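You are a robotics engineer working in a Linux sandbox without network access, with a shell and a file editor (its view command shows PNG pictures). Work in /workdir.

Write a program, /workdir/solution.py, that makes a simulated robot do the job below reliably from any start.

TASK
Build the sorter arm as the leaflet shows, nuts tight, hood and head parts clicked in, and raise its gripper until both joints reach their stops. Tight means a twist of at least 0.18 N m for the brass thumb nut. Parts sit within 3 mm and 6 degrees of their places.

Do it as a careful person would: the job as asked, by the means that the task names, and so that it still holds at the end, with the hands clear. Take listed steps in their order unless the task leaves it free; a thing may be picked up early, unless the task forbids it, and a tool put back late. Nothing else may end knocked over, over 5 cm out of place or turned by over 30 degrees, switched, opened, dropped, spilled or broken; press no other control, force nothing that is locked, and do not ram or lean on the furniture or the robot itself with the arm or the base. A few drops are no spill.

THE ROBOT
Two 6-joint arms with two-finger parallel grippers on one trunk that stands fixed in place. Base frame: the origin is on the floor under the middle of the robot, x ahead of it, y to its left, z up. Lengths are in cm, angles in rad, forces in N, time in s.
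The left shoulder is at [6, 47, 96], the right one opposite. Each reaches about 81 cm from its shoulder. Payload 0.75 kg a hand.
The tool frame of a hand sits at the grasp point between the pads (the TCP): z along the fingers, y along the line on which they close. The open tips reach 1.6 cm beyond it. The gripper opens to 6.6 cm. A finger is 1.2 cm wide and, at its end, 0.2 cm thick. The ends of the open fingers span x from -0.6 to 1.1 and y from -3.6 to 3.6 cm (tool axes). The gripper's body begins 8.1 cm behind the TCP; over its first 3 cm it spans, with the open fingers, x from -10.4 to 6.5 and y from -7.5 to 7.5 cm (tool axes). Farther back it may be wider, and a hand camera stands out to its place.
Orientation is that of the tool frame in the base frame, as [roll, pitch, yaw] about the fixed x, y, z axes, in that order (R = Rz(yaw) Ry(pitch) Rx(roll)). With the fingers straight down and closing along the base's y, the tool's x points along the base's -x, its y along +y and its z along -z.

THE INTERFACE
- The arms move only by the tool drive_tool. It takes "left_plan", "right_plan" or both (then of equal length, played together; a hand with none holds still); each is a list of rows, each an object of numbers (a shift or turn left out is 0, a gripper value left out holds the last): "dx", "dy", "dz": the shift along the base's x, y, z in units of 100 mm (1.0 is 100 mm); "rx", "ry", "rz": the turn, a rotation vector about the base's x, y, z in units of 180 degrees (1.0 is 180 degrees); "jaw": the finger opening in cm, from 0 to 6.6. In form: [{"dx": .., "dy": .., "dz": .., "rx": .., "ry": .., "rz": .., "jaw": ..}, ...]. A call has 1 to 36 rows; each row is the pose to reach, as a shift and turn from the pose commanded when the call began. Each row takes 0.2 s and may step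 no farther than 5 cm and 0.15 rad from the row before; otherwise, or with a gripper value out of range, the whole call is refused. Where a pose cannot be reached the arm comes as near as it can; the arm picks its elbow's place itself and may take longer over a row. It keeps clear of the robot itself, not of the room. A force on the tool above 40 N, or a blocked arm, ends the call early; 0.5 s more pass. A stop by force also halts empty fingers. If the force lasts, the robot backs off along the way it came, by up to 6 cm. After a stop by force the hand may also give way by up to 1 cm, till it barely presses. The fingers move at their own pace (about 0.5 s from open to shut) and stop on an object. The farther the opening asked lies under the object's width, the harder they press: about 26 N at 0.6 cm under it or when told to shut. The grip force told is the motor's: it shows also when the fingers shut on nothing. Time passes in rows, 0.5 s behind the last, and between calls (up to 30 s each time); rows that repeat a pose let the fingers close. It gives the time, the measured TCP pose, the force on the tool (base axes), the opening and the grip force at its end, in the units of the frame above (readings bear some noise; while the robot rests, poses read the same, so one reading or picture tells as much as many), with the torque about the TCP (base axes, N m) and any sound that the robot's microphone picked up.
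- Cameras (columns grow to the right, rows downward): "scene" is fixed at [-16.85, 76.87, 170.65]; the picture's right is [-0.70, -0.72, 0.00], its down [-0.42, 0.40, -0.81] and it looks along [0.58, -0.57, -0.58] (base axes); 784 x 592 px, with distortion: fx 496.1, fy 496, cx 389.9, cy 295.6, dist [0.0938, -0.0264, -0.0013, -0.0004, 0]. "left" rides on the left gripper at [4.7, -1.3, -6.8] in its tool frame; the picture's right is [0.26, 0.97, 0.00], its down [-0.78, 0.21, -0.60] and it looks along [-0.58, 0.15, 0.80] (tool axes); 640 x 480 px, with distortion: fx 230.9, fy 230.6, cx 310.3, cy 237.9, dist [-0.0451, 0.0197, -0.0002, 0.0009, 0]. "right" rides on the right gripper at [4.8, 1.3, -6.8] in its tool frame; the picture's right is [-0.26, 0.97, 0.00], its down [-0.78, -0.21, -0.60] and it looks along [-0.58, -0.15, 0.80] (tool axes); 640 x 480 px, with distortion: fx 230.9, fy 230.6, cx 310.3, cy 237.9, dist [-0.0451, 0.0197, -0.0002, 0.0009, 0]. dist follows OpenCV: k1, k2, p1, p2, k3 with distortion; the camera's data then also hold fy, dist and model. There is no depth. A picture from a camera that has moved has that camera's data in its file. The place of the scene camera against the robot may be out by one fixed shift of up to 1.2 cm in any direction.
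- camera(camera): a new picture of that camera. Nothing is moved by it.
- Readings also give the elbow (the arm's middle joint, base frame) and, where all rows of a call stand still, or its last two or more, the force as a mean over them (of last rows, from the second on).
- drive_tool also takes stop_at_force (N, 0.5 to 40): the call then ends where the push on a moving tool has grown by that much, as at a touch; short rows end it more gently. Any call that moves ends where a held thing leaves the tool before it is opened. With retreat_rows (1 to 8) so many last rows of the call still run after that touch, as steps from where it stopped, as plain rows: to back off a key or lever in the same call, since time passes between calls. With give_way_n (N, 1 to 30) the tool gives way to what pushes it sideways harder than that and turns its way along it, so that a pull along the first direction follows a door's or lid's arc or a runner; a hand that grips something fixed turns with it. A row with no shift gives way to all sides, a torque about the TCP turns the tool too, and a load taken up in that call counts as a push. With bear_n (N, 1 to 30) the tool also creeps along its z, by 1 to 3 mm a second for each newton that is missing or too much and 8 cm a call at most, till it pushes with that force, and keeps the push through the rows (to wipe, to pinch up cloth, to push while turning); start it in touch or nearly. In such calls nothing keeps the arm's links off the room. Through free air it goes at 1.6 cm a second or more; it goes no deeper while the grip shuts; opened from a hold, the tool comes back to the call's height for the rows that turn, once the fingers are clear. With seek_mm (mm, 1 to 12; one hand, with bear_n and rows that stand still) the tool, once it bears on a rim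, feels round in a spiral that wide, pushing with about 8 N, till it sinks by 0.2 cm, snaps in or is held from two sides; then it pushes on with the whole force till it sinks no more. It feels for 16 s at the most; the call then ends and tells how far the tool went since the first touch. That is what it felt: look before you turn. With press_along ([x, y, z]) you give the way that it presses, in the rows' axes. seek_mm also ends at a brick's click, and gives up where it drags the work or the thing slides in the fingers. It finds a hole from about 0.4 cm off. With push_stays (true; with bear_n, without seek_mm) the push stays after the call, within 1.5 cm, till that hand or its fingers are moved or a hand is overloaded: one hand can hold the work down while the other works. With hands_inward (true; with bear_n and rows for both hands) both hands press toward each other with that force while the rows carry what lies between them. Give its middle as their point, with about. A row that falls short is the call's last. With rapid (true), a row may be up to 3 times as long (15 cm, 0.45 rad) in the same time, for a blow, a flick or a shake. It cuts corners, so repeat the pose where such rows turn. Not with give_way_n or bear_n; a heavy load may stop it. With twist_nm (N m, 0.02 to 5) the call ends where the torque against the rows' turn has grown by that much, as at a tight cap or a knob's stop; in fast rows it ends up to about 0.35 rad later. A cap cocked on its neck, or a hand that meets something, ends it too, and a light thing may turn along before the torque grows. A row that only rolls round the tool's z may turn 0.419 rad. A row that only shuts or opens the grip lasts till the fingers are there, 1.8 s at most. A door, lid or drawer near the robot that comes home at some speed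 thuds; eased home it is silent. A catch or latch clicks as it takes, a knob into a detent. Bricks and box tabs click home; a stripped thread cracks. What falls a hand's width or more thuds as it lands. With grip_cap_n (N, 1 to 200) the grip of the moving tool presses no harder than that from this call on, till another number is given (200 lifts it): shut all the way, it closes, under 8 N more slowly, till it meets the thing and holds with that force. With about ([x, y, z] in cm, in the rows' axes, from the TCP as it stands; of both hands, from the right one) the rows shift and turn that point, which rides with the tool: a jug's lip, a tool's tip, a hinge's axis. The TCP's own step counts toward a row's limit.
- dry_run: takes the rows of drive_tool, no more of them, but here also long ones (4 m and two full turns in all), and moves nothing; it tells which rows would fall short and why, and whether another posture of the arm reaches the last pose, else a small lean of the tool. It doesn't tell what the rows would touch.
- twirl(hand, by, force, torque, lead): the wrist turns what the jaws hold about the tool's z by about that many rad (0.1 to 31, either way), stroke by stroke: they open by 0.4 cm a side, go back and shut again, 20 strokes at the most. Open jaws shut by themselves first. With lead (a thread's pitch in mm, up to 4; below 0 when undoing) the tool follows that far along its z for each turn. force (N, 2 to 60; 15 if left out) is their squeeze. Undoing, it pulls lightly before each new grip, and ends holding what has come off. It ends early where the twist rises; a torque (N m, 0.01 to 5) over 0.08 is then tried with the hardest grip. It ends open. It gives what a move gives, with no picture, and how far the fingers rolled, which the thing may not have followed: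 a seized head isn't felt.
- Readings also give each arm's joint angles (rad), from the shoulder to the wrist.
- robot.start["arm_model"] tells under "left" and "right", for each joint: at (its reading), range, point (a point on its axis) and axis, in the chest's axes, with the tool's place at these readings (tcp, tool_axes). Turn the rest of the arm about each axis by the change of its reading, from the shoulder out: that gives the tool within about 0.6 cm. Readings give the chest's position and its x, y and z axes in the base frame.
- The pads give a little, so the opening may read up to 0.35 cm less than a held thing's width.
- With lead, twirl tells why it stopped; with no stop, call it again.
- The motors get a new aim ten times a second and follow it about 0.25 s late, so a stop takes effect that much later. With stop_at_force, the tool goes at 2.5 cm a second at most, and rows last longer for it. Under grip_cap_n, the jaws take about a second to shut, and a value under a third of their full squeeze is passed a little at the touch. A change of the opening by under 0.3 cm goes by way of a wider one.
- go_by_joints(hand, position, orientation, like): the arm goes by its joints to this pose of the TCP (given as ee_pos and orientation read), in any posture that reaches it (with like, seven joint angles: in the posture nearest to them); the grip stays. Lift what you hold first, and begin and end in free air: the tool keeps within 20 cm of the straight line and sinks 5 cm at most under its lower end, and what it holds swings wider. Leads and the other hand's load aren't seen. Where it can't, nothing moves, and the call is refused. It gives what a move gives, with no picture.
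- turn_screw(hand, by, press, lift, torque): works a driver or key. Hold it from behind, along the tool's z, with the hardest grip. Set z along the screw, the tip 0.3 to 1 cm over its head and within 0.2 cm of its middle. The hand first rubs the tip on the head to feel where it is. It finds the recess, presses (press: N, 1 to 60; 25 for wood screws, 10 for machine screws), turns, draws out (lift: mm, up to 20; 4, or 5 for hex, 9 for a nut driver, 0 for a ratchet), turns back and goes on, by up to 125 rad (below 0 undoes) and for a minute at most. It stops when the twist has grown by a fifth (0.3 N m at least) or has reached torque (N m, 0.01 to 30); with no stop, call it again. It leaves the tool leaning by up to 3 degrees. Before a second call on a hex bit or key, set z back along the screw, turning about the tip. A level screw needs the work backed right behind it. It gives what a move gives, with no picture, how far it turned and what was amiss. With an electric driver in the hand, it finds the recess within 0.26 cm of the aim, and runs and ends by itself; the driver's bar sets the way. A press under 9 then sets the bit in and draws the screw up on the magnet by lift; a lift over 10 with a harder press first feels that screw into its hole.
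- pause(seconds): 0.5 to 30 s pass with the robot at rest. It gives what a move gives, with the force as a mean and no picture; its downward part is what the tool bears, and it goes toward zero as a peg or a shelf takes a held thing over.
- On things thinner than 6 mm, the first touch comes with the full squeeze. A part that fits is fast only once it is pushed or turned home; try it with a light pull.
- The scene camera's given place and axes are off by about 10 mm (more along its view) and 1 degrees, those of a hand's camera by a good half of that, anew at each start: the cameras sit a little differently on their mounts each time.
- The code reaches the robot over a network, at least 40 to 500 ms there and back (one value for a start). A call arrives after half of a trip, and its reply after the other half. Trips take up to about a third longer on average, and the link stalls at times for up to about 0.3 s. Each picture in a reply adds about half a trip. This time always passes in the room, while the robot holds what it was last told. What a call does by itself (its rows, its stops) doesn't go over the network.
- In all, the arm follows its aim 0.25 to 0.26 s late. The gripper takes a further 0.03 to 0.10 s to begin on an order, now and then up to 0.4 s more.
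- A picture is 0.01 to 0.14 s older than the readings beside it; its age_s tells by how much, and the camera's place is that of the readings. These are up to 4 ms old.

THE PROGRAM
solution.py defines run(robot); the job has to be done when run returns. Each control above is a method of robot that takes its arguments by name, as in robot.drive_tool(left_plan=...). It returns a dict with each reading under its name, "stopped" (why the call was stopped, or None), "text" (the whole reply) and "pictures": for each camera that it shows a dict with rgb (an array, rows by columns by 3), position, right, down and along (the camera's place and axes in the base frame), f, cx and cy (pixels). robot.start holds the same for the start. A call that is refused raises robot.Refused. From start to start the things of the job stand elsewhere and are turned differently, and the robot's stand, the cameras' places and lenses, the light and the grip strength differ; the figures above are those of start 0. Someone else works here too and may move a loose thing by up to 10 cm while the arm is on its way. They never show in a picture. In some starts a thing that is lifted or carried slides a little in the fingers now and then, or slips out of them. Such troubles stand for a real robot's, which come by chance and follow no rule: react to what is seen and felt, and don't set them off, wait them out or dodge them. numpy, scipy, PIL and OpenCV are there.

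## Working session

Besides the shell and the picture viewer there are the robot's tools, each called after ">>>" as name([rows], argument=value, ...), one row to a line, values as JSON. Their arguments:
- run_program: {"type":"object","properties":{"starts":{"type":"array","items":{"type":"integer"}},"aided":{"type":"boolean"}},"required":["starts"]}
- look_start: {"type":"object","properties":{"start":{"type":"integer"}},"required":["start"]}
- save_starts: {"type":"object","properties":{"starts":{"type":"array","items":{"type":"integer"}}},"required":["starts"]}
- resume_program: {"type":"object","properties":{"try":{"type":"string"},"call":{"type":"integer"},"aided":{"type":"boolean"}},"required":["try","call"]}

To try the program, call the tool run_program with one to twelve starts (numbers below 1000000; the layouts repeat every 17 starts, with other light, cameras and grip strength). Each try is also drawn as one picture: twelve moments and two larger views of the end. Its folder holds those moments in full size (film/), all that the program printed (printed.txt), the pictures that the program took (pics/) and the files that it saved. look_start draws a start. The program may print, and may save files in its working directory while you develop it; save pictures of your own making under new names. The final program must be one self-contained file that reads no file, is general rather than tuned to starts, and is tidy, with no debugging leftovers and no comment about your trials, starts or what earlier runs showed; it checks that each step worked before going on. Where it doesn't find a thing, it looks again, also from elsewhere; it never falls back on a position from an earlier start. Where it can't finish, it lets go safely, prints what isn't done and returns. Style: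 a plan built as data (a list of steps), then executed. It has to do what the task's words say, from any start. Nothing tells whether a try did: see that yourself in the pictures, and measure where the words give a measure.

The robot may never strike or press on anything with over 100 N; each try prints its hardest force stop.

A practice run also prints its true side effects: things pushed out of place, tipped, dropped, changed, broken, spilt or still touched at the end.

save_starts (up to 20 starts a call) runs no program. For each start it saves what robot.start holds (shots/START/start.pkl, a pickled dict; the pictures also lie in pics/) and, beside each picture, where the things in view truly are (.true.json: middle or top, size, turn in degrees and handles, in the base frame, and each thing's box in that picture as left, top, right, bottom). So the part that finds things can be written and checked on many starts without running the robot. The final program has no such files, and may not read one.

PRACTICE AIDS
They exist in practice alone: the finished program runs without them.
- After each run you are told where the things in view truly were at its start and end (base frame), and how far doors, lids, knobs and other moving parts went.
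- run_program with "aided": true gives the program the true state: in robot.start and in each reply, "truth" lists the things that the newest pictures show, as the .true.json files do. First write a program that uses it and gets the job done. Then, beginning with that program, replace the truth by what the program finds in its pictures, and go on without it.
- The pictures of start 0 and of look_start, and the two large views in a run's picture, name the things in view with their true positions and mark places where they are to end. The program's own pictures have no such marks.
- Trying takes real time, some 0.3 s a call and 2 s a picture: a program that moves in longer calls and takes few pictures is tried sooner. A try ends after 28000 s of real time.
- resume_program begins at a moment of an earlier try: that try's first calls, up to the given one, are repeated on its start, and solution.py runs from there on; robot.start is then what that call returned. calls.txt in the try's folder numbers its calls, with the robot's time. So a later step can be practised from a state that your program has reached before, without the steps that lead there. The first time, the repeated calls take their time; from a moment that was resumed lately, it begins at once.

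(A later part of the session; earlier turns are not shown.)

View /tmp/end_039_start514.png

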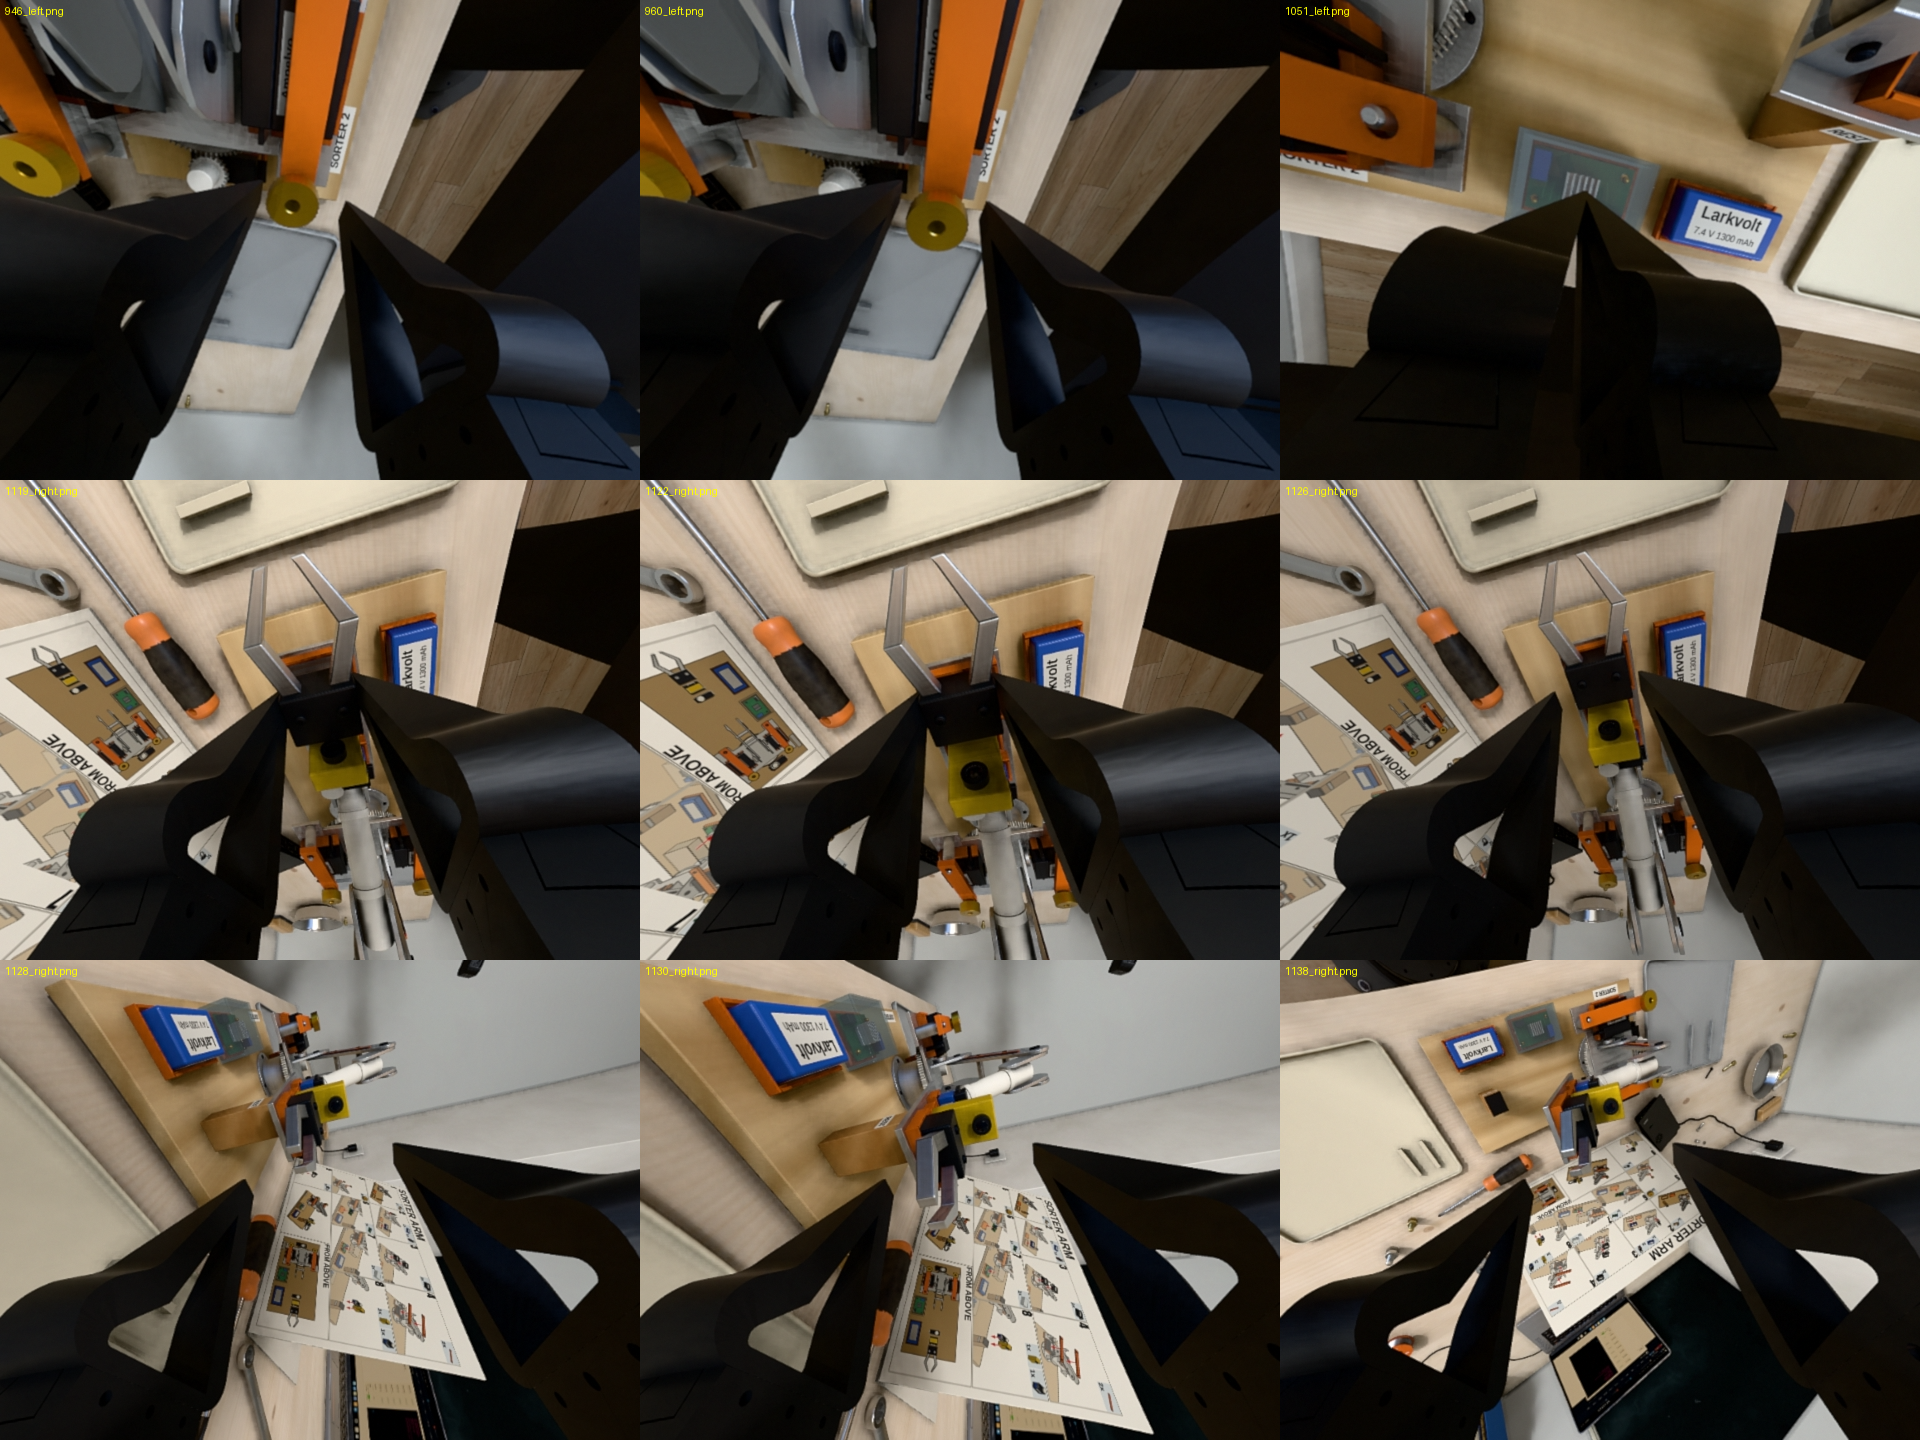

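View /tmp/end_039_start520.png

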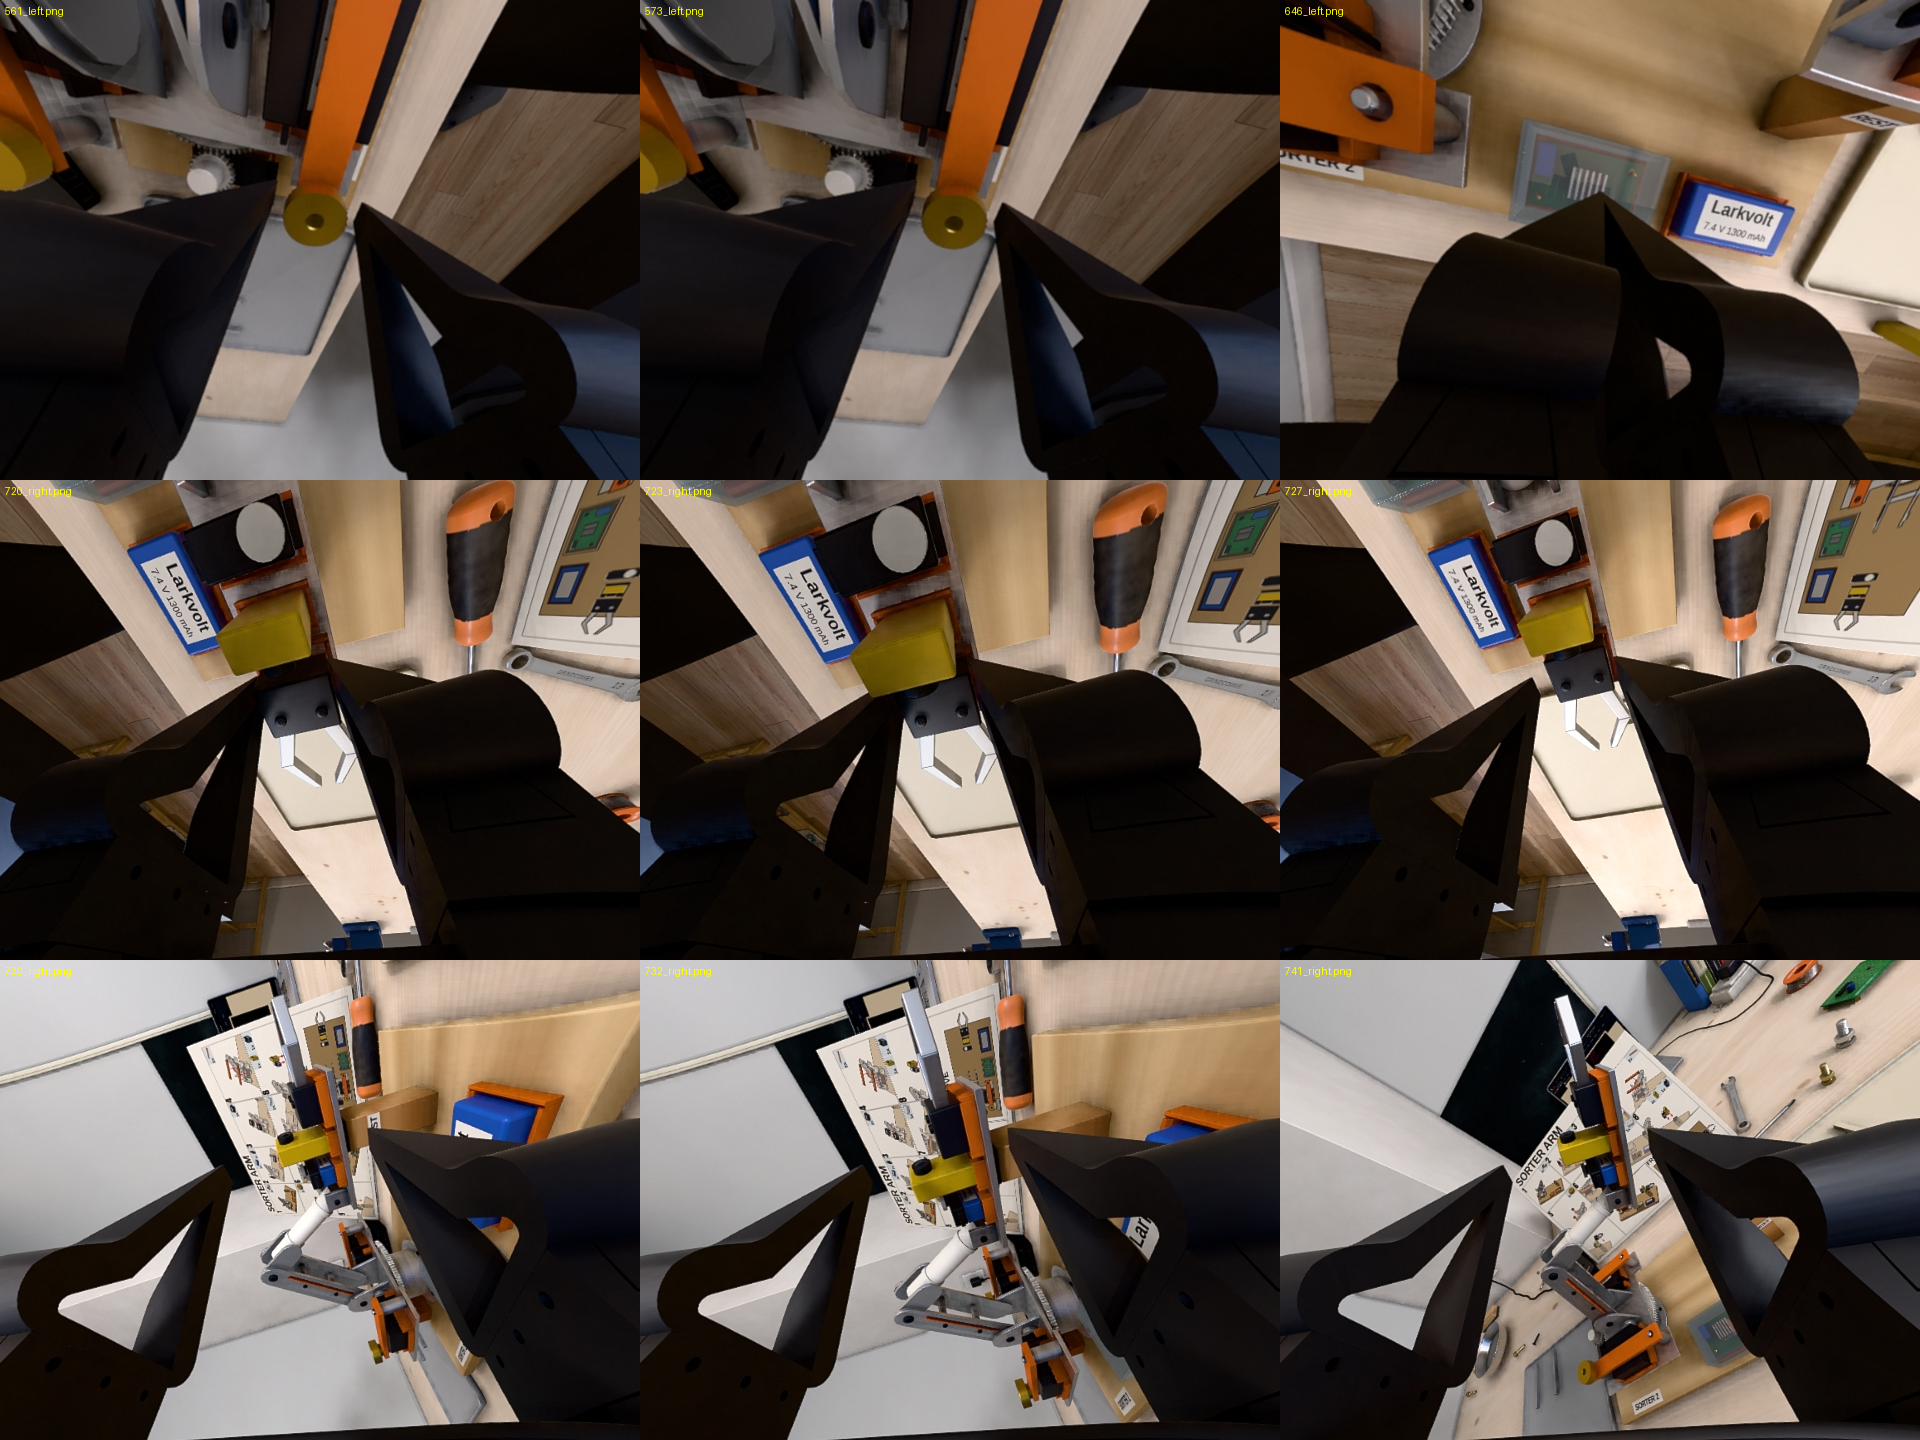

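View /tmp/end_039_start527.png

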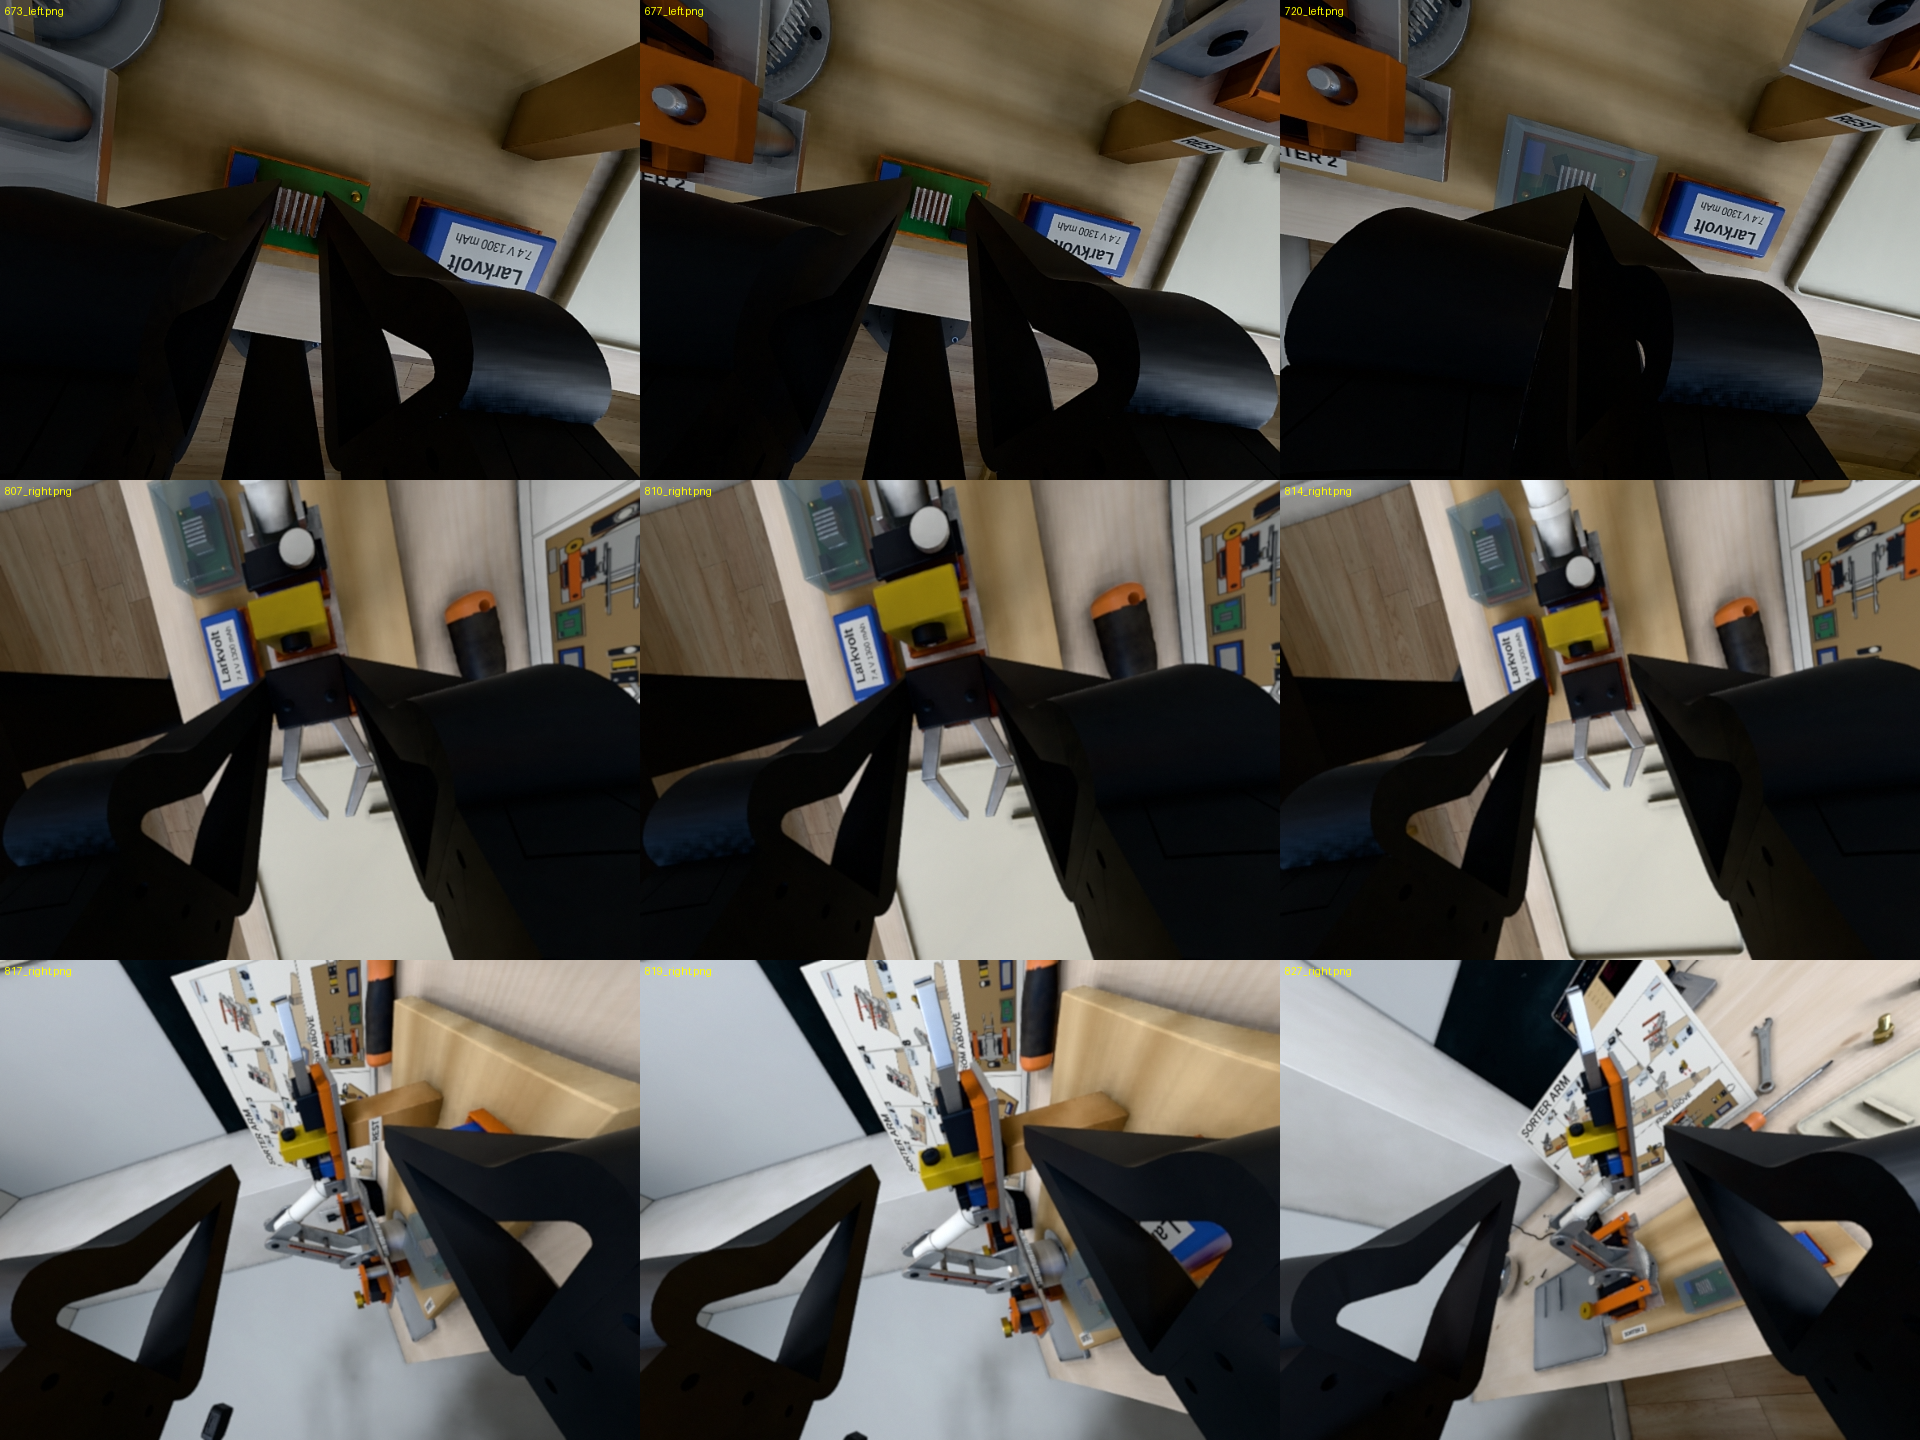

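```bash
cd /workdir; grep -n -i "battery" solution.py | head -30; ls; ls *.md *.txt 2>/dev/null; ls runs/039_start527/pics | grep left.png | sort -n | tail -45 | tr '\n' ' '
```

```text
396:    'battery': bevelled(BLUE, 3.5, 1.68, 2.0, 0.14) + [box(WHITE, 2.63, 1.23, (1.9, 2.01))],
478:    Kind('battery', BLUE, 2, [Grip((90,), 3.36, ((0, 0, 1.0),))]),
513:BATTERY_BAY = Seat('battery', (11.76, FRONT_Y, BOARD_TOP), 0.81, 0.4)
1429:RESTS = [seat.place[:2] for seat in (BOARD_PINS, BATTERY_BAY, CRADLES[1], *STRAP_POSTS)] + [
2427:    Step('battery in its bay', Worker.put, BATTERY_BAY),
__pycache__
dev
final.sh
final_036.py
final_039.py
mk.sh
pics
runs
shots
solution.py
src
src_bak1
src_bak10
src_bak11
src_bak2
src_bak3
src_bak4
src_bak5
src_bak6
src_bak7
src_bak8
src_bak9
start0
v
319_left.png 322_left.png 324_left.png 329_left.png 331_left.png 340_left.png 343_left.png 350_left.png 360_left.png 378_left.png 386_left.png 405_left.png 416_left.png 424_left.png 435_left.png 452_left.png 479_left.png 500_left.png 502_left.png 506_left.png 510_left.png 512_left.png 514_left.png 516_left.png 525_left.png 528_left.png 534_left.png 545_left.png 553_left.png 561_left.png 570_left.png 578_left.png 590_left.png 601_left.png 609_left.png 631_left.png 656_left.png 658_left.png 662_left.png 665_left.png 667_left.png 670_left.png 673_left.png 677_left.png 720_left.png 
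```

```bash
cd /workdir; ls v | head -80
```

```text
a.png
b.png
c.png
o1.txt
o2.txt
sc0.png
sc1.png
t9a.txt
```

```bash
cd /workdir; python - <<'EOF'
from PIL import Image, ImageDraw
d='runs/039_start527/pics'
pick=['479_left.png','500_left.png','578_left.png','601_left.png','609_left.png','631_left.png']
sheet=Image.new('RGB',(640*3,480*2))
for i,f in enumerate(pick):
    im=Image.open(f'{d}/{f}').convert('RGB')
    ImageDraw.Draw(im).text((5,5),f,fill=(255,255,0))
    sheet.paste(im,(640*(i%3),480*(i//3)))
sheet.save('/tmp/n527.png')
EOF
```

```text
(no output)
```

View /tmp/n527.png

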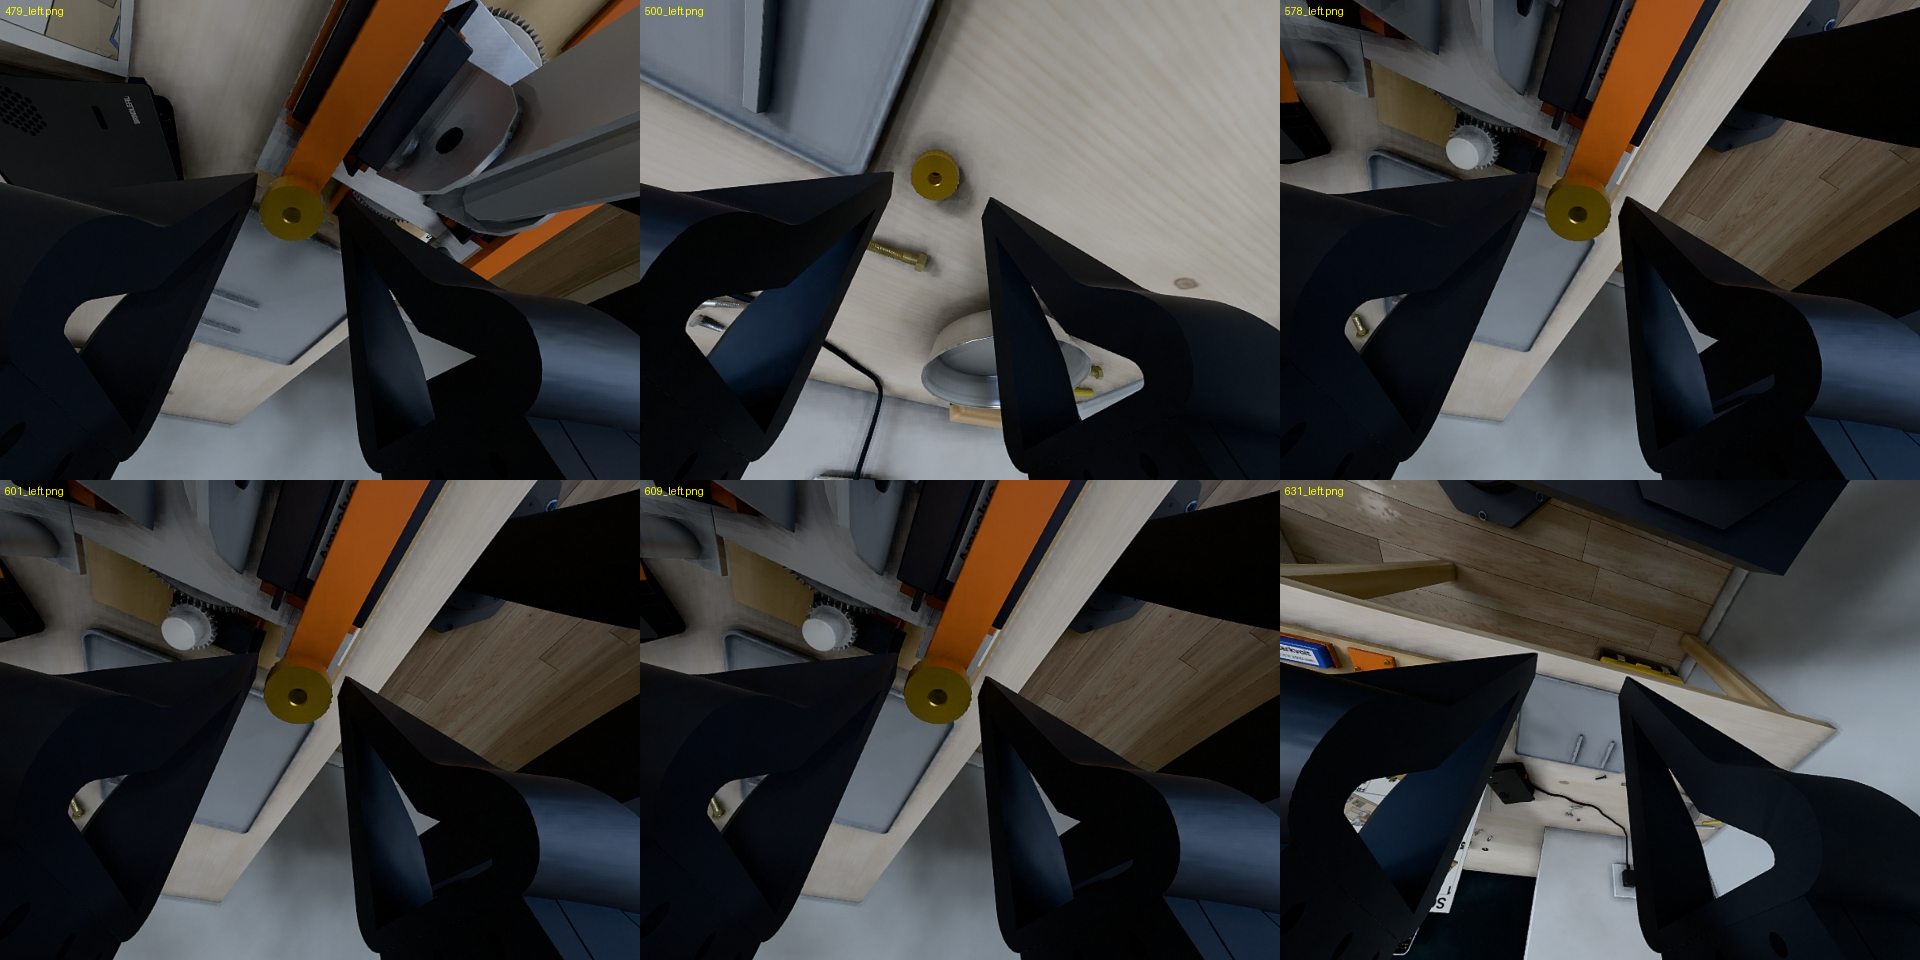

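```bash
cd /workdir; python - <<'EOF'
from PIL import Image
a=Image.open('runs/039_start514/pics/1126_right.png').convert('RGB').crop((0,110,220,330)).resize((880,880),Image.LANCZOS)
b=Image.open('runs/039_start520/pics/727_right.png').convert('RGB').crop((470,0,640,170)).resize((880,880),Image.LANCZOS)
s=Image.new('RGB',(1760,880)); s.paste(a,(0,0)); s.paste(b,(880,0)); s.save('/tmp/leaf.png')
EOF
ls runs | head -20; ls runs/00[1-4]*/ | head -60
```

```text
002_start1
003_start0
004_start16
005_start16
006_start16
007_start16
007_start4
008_start16
008_start4
009_start17
009_start18
009_start19
009_start20
009_start21
009_start22
009_start23
009_start24
009_start25
010_start16
010_start20
runs/002_start1/:
pics

runs/003_start0/:
calls.txt
film.png
leaf0.pkl
leaf1.pkl
leaf2.pkl
leaf3.pkl
leaf4.pkl
leaf5.pkl
printed.txt
solution.py

runs/004_start16/:
calls.txt
film.png
l_13_-0.5.pkl
l_13_-10.pkl
l_13_18.5.pkl
l_13_9.pkl
l_21.5_-0.5.pkl
l_21.5_-10.pkl
l_21.5_18.5.pkl
l_21.5_9.pkl
l_4.5_-0.5.pkl
l_4.5_-10.pkl
l_4.5_18.5.pkl
l_4.5_9.pkl
printed.txt
solution.py
```

View /tmp/leaf.png

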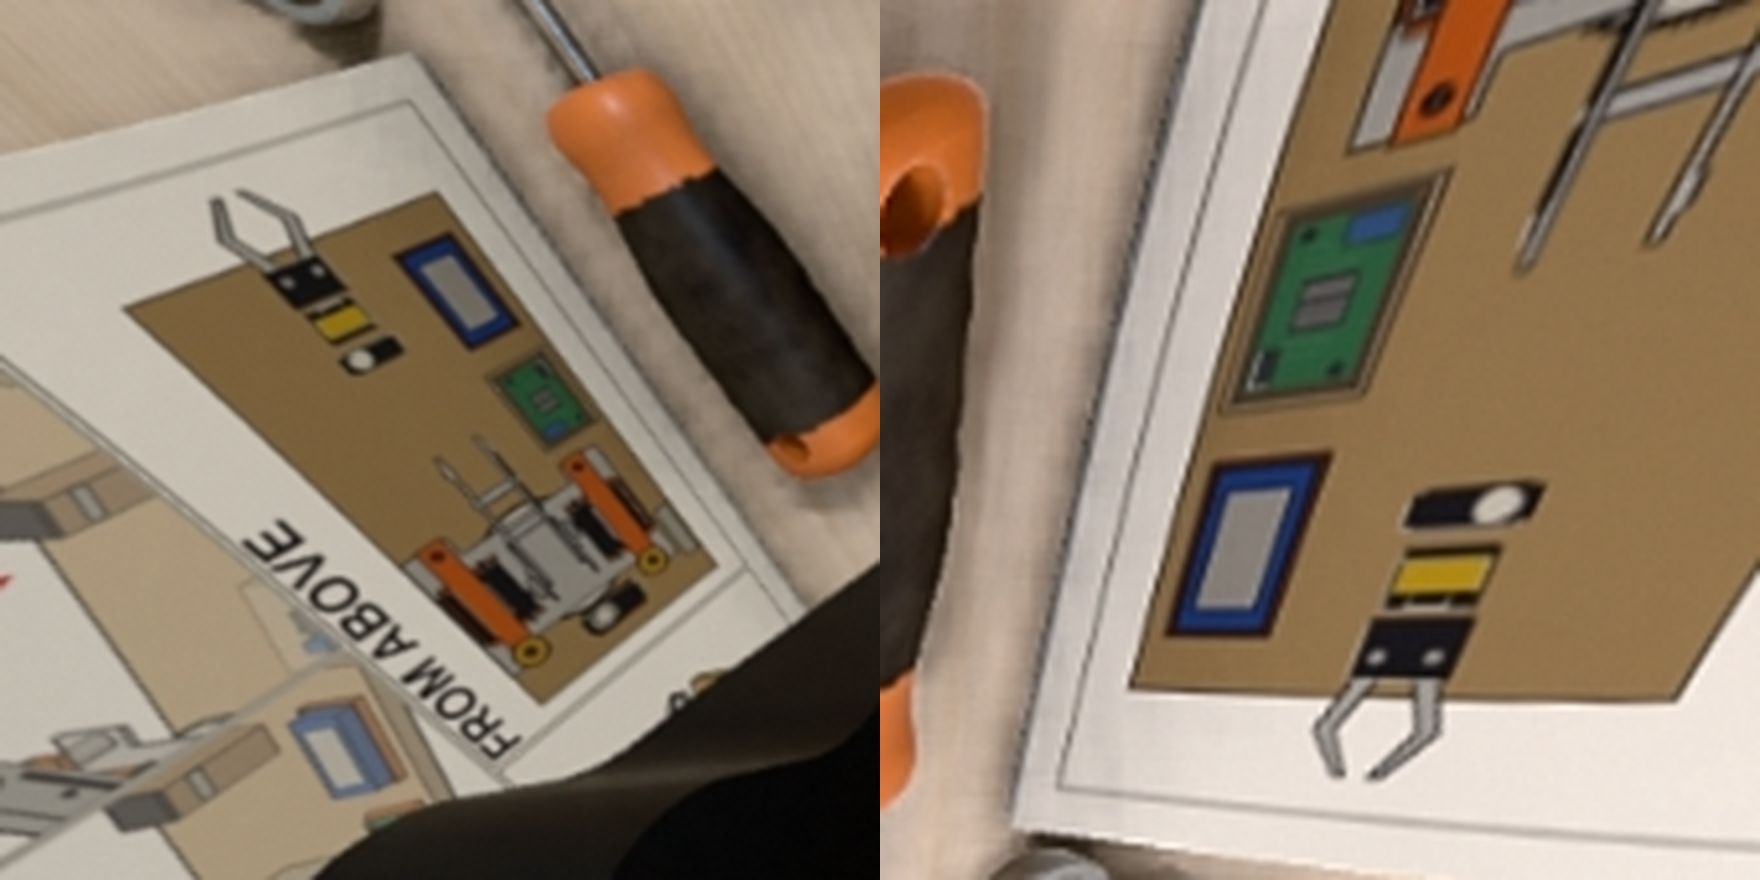

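```bash
cd /workdir; python -m py_compile solution.py && echo compiles; python dev/unused.py; grep -n -E "open\(|pickle|np\.load|imread|imwrite|\.save\(|truth|aided|DEBUG|debug|TODO" solution.py; grep -n -i -E "#.*(start [0-9]|run [0-9]|trial|earlier run|layout)" solution.py; grep -n "^import\|^from" solution.py; grep -n "print(" solution.py; sed -n 2415,2462p solution.py; cmp solution.py runs/039_start528/solution.py && echo "same as last run"; for s in 512 513 514 515 516 517 520 521 525 526 527 528; do echo "== $s"; cat runs/039_start$s/printed.txt; done
```

```text
compiles
unused def run 2455
longest lines [136, 137, 137, 137, 137, 138, 140, 140] over 140: 0
5:from what is then seen. Lengths are in cm, angles in rad.
7:import functools
8:import itertools
9:import math
10:from dataclasses import dataclass, replace
12:import cv2
13:import numpy as np
14:from scipy.spatial import cKDTree
15:from scipy.spatial.transform import Rotation
2451:            print(f'{step.goal}: {trouble}')
2460:            print('Not done:', ', '.join(step.goal for step in PLAN[number:-1]) or step.goal)
2462:    print('The sorter arm is built and raised.')
@dataclass(frozen=True)
class Step:
    goal: str
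    skill: object
    seat: Seat = None


PLAN = [
    Step('cameras placed on the hands', Worker.place_cameras),
    Step('base found', Worker.find_base),
    Step('parts found', Worker.survey),
    Step('turret servo in its pocket', Worker.put, TURRET_POCKET),
    Step('battery in its bay', Worker.put, BATTERY_BAY),
    *(Step(f'large servo {k} in its cradle', Worker.put, seat) for k, seat in enumerate(CRADLES, 1)),
    *(Step(f'strap {k} on its posts', Worker.put, seat) for k, seat in enumerate(STRAP_POSTS, 1)),
    *(Step(f'thumb nut {k} {goal}', skill, seat) for k, seat in enumerate(STUDS, 1)
      for goal, skill in (('on its stud', Worker.start_nut), ('tight', Worker.tighten))),
    Step('servo board on its pins', Worker.put, BOARD_PINS),
    *(Step(f'{seat.kind} {goal}', skill, seat) for seat in (HOOD_PAD, *HEAD_POCKETS)
      for goal, skill in (('in its place', Worker.put), ('clicked in', Worker.click))),
    Step('arm raised to its stops', Worker.lift_arm),
    Step('hands clear', Worker.stand_clear),
]
ATTEMPTS = 12


def carry_out(worker, step):
    worker.setbacks, worker.choice, worker.base_hidden = [], None, False
    for attempt in range(ATTEMPTS):
        worker.attempt = attempt
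        try:
            if attempt:
                worker.recover()
            step.skill(worker, *[step.seat] if step.seat else [])
            return True
        except (Trouble, worker.robot.Refused, ValueError) as trouble:
            print(f'{step.goal}: {trouble}')
    return False


def run(robot):
    worker = Worker(robot)
    for number, step in enumerate(PLAN):
        if not carry_out(worker, step):
            carry_out(worker, PLAN[-1])
            print('Not done:', ', '.join(step.goal for step in PLAN[number:-1]) or step.goal)
            return
    print('The sorter arm is built and raised.')
same as last run
== 512
The sorter arm is built and raised.
== 513
large servo 2 in its cradle: the large servo slipped out of the fingers
servo board on its pins: the servo board lies tilted
The sorter arm is built and raised.
== 514
thumb nut 2 on its stud: the thumb nut is not where it was
thumb nut 2 on its stud: it lies the other way round
The sorter arm is built and raised.
== 515
thumb nut 1 on its stud: the thumb nut is not where it was
The sorter arm is built and raised.
== 516
thumb nut 1 on its stud: the thumb nut lies tilted
hood in its place: the hood is not where it was
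hood in its place: the hood slipped out of the fingers
The sorter arm is built and raised.
== 517
thumb nut 1 on its stud: the nut does not take the thread
thumb nut 2 on its stud: the thumb nut is not where it was
The sorter arm is built and raised.
== 520
The sorter arm is built and raised.
== 521
turret servo in its pocket: the turret servo slipped out of the fingers
turret servo in its pocket: stopped in row 1 (left hand): the held thing left the tool; the commanded pose is now the measured one
turret servo in its pocket: the turret servo lies where no hand can take it
turret servo in its pocket: the turret servo lies where no hand can take it
turret servo in its pocket: the turret servo lies where no hand can take it
turret servo in its pocket: the turret servo lies where no hand can take it
turret servo in its pocket: the turret servo lies where no hand can take it
turret servo in its pocket: the turret servo lies where no hand can take it
turret servo in its pocket: the turret servo lies where no hand can take it
turret servo in its pocket: the turret servo lies where no hand can take it
turret servo in its pocket: the turret servo lies where no hand can take it
turret servo in its pocket: the turret servo lies where no hand can take it
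Not done: turret servo in its pocket, battery in its bay, large servo 1 in its cradle, large servo 2 in its cradle, strap 1 on its posts, strap 2 on its posts, thumb nut 1 on its stud, thumb nut 1 tight, thumb nut 2 on its stud, thumb nut 2 tight, servo board on its pins, hood in its place, hood clicked in, wrist servo in its place, wrist servo clicked in, wrist camera in its place, wrist camera clicked in, claw in its place, claw clicked in, arm raised to its stops
== 525
thumb nut 1 on its stud: the thumb nut lies tilted
The sorter arm is built and raised.
== 526
wrist camera in its place: it lies the other way round
The sorter arm is built and raised.
== 527
battery in its bay: the battery does not sit in its place
battery in its bay: the fingers did not close on the battery
battery in its bay: the battery lies tilted
battery in its bay: the fingers did not close on the battery
servo board on its pins: the servo board lies tilted
The sorter arm is built and raised.
== 528
thumb nut 1 on its stud: the thumb nut lies tilted
The sorter arm is built and raised.
```

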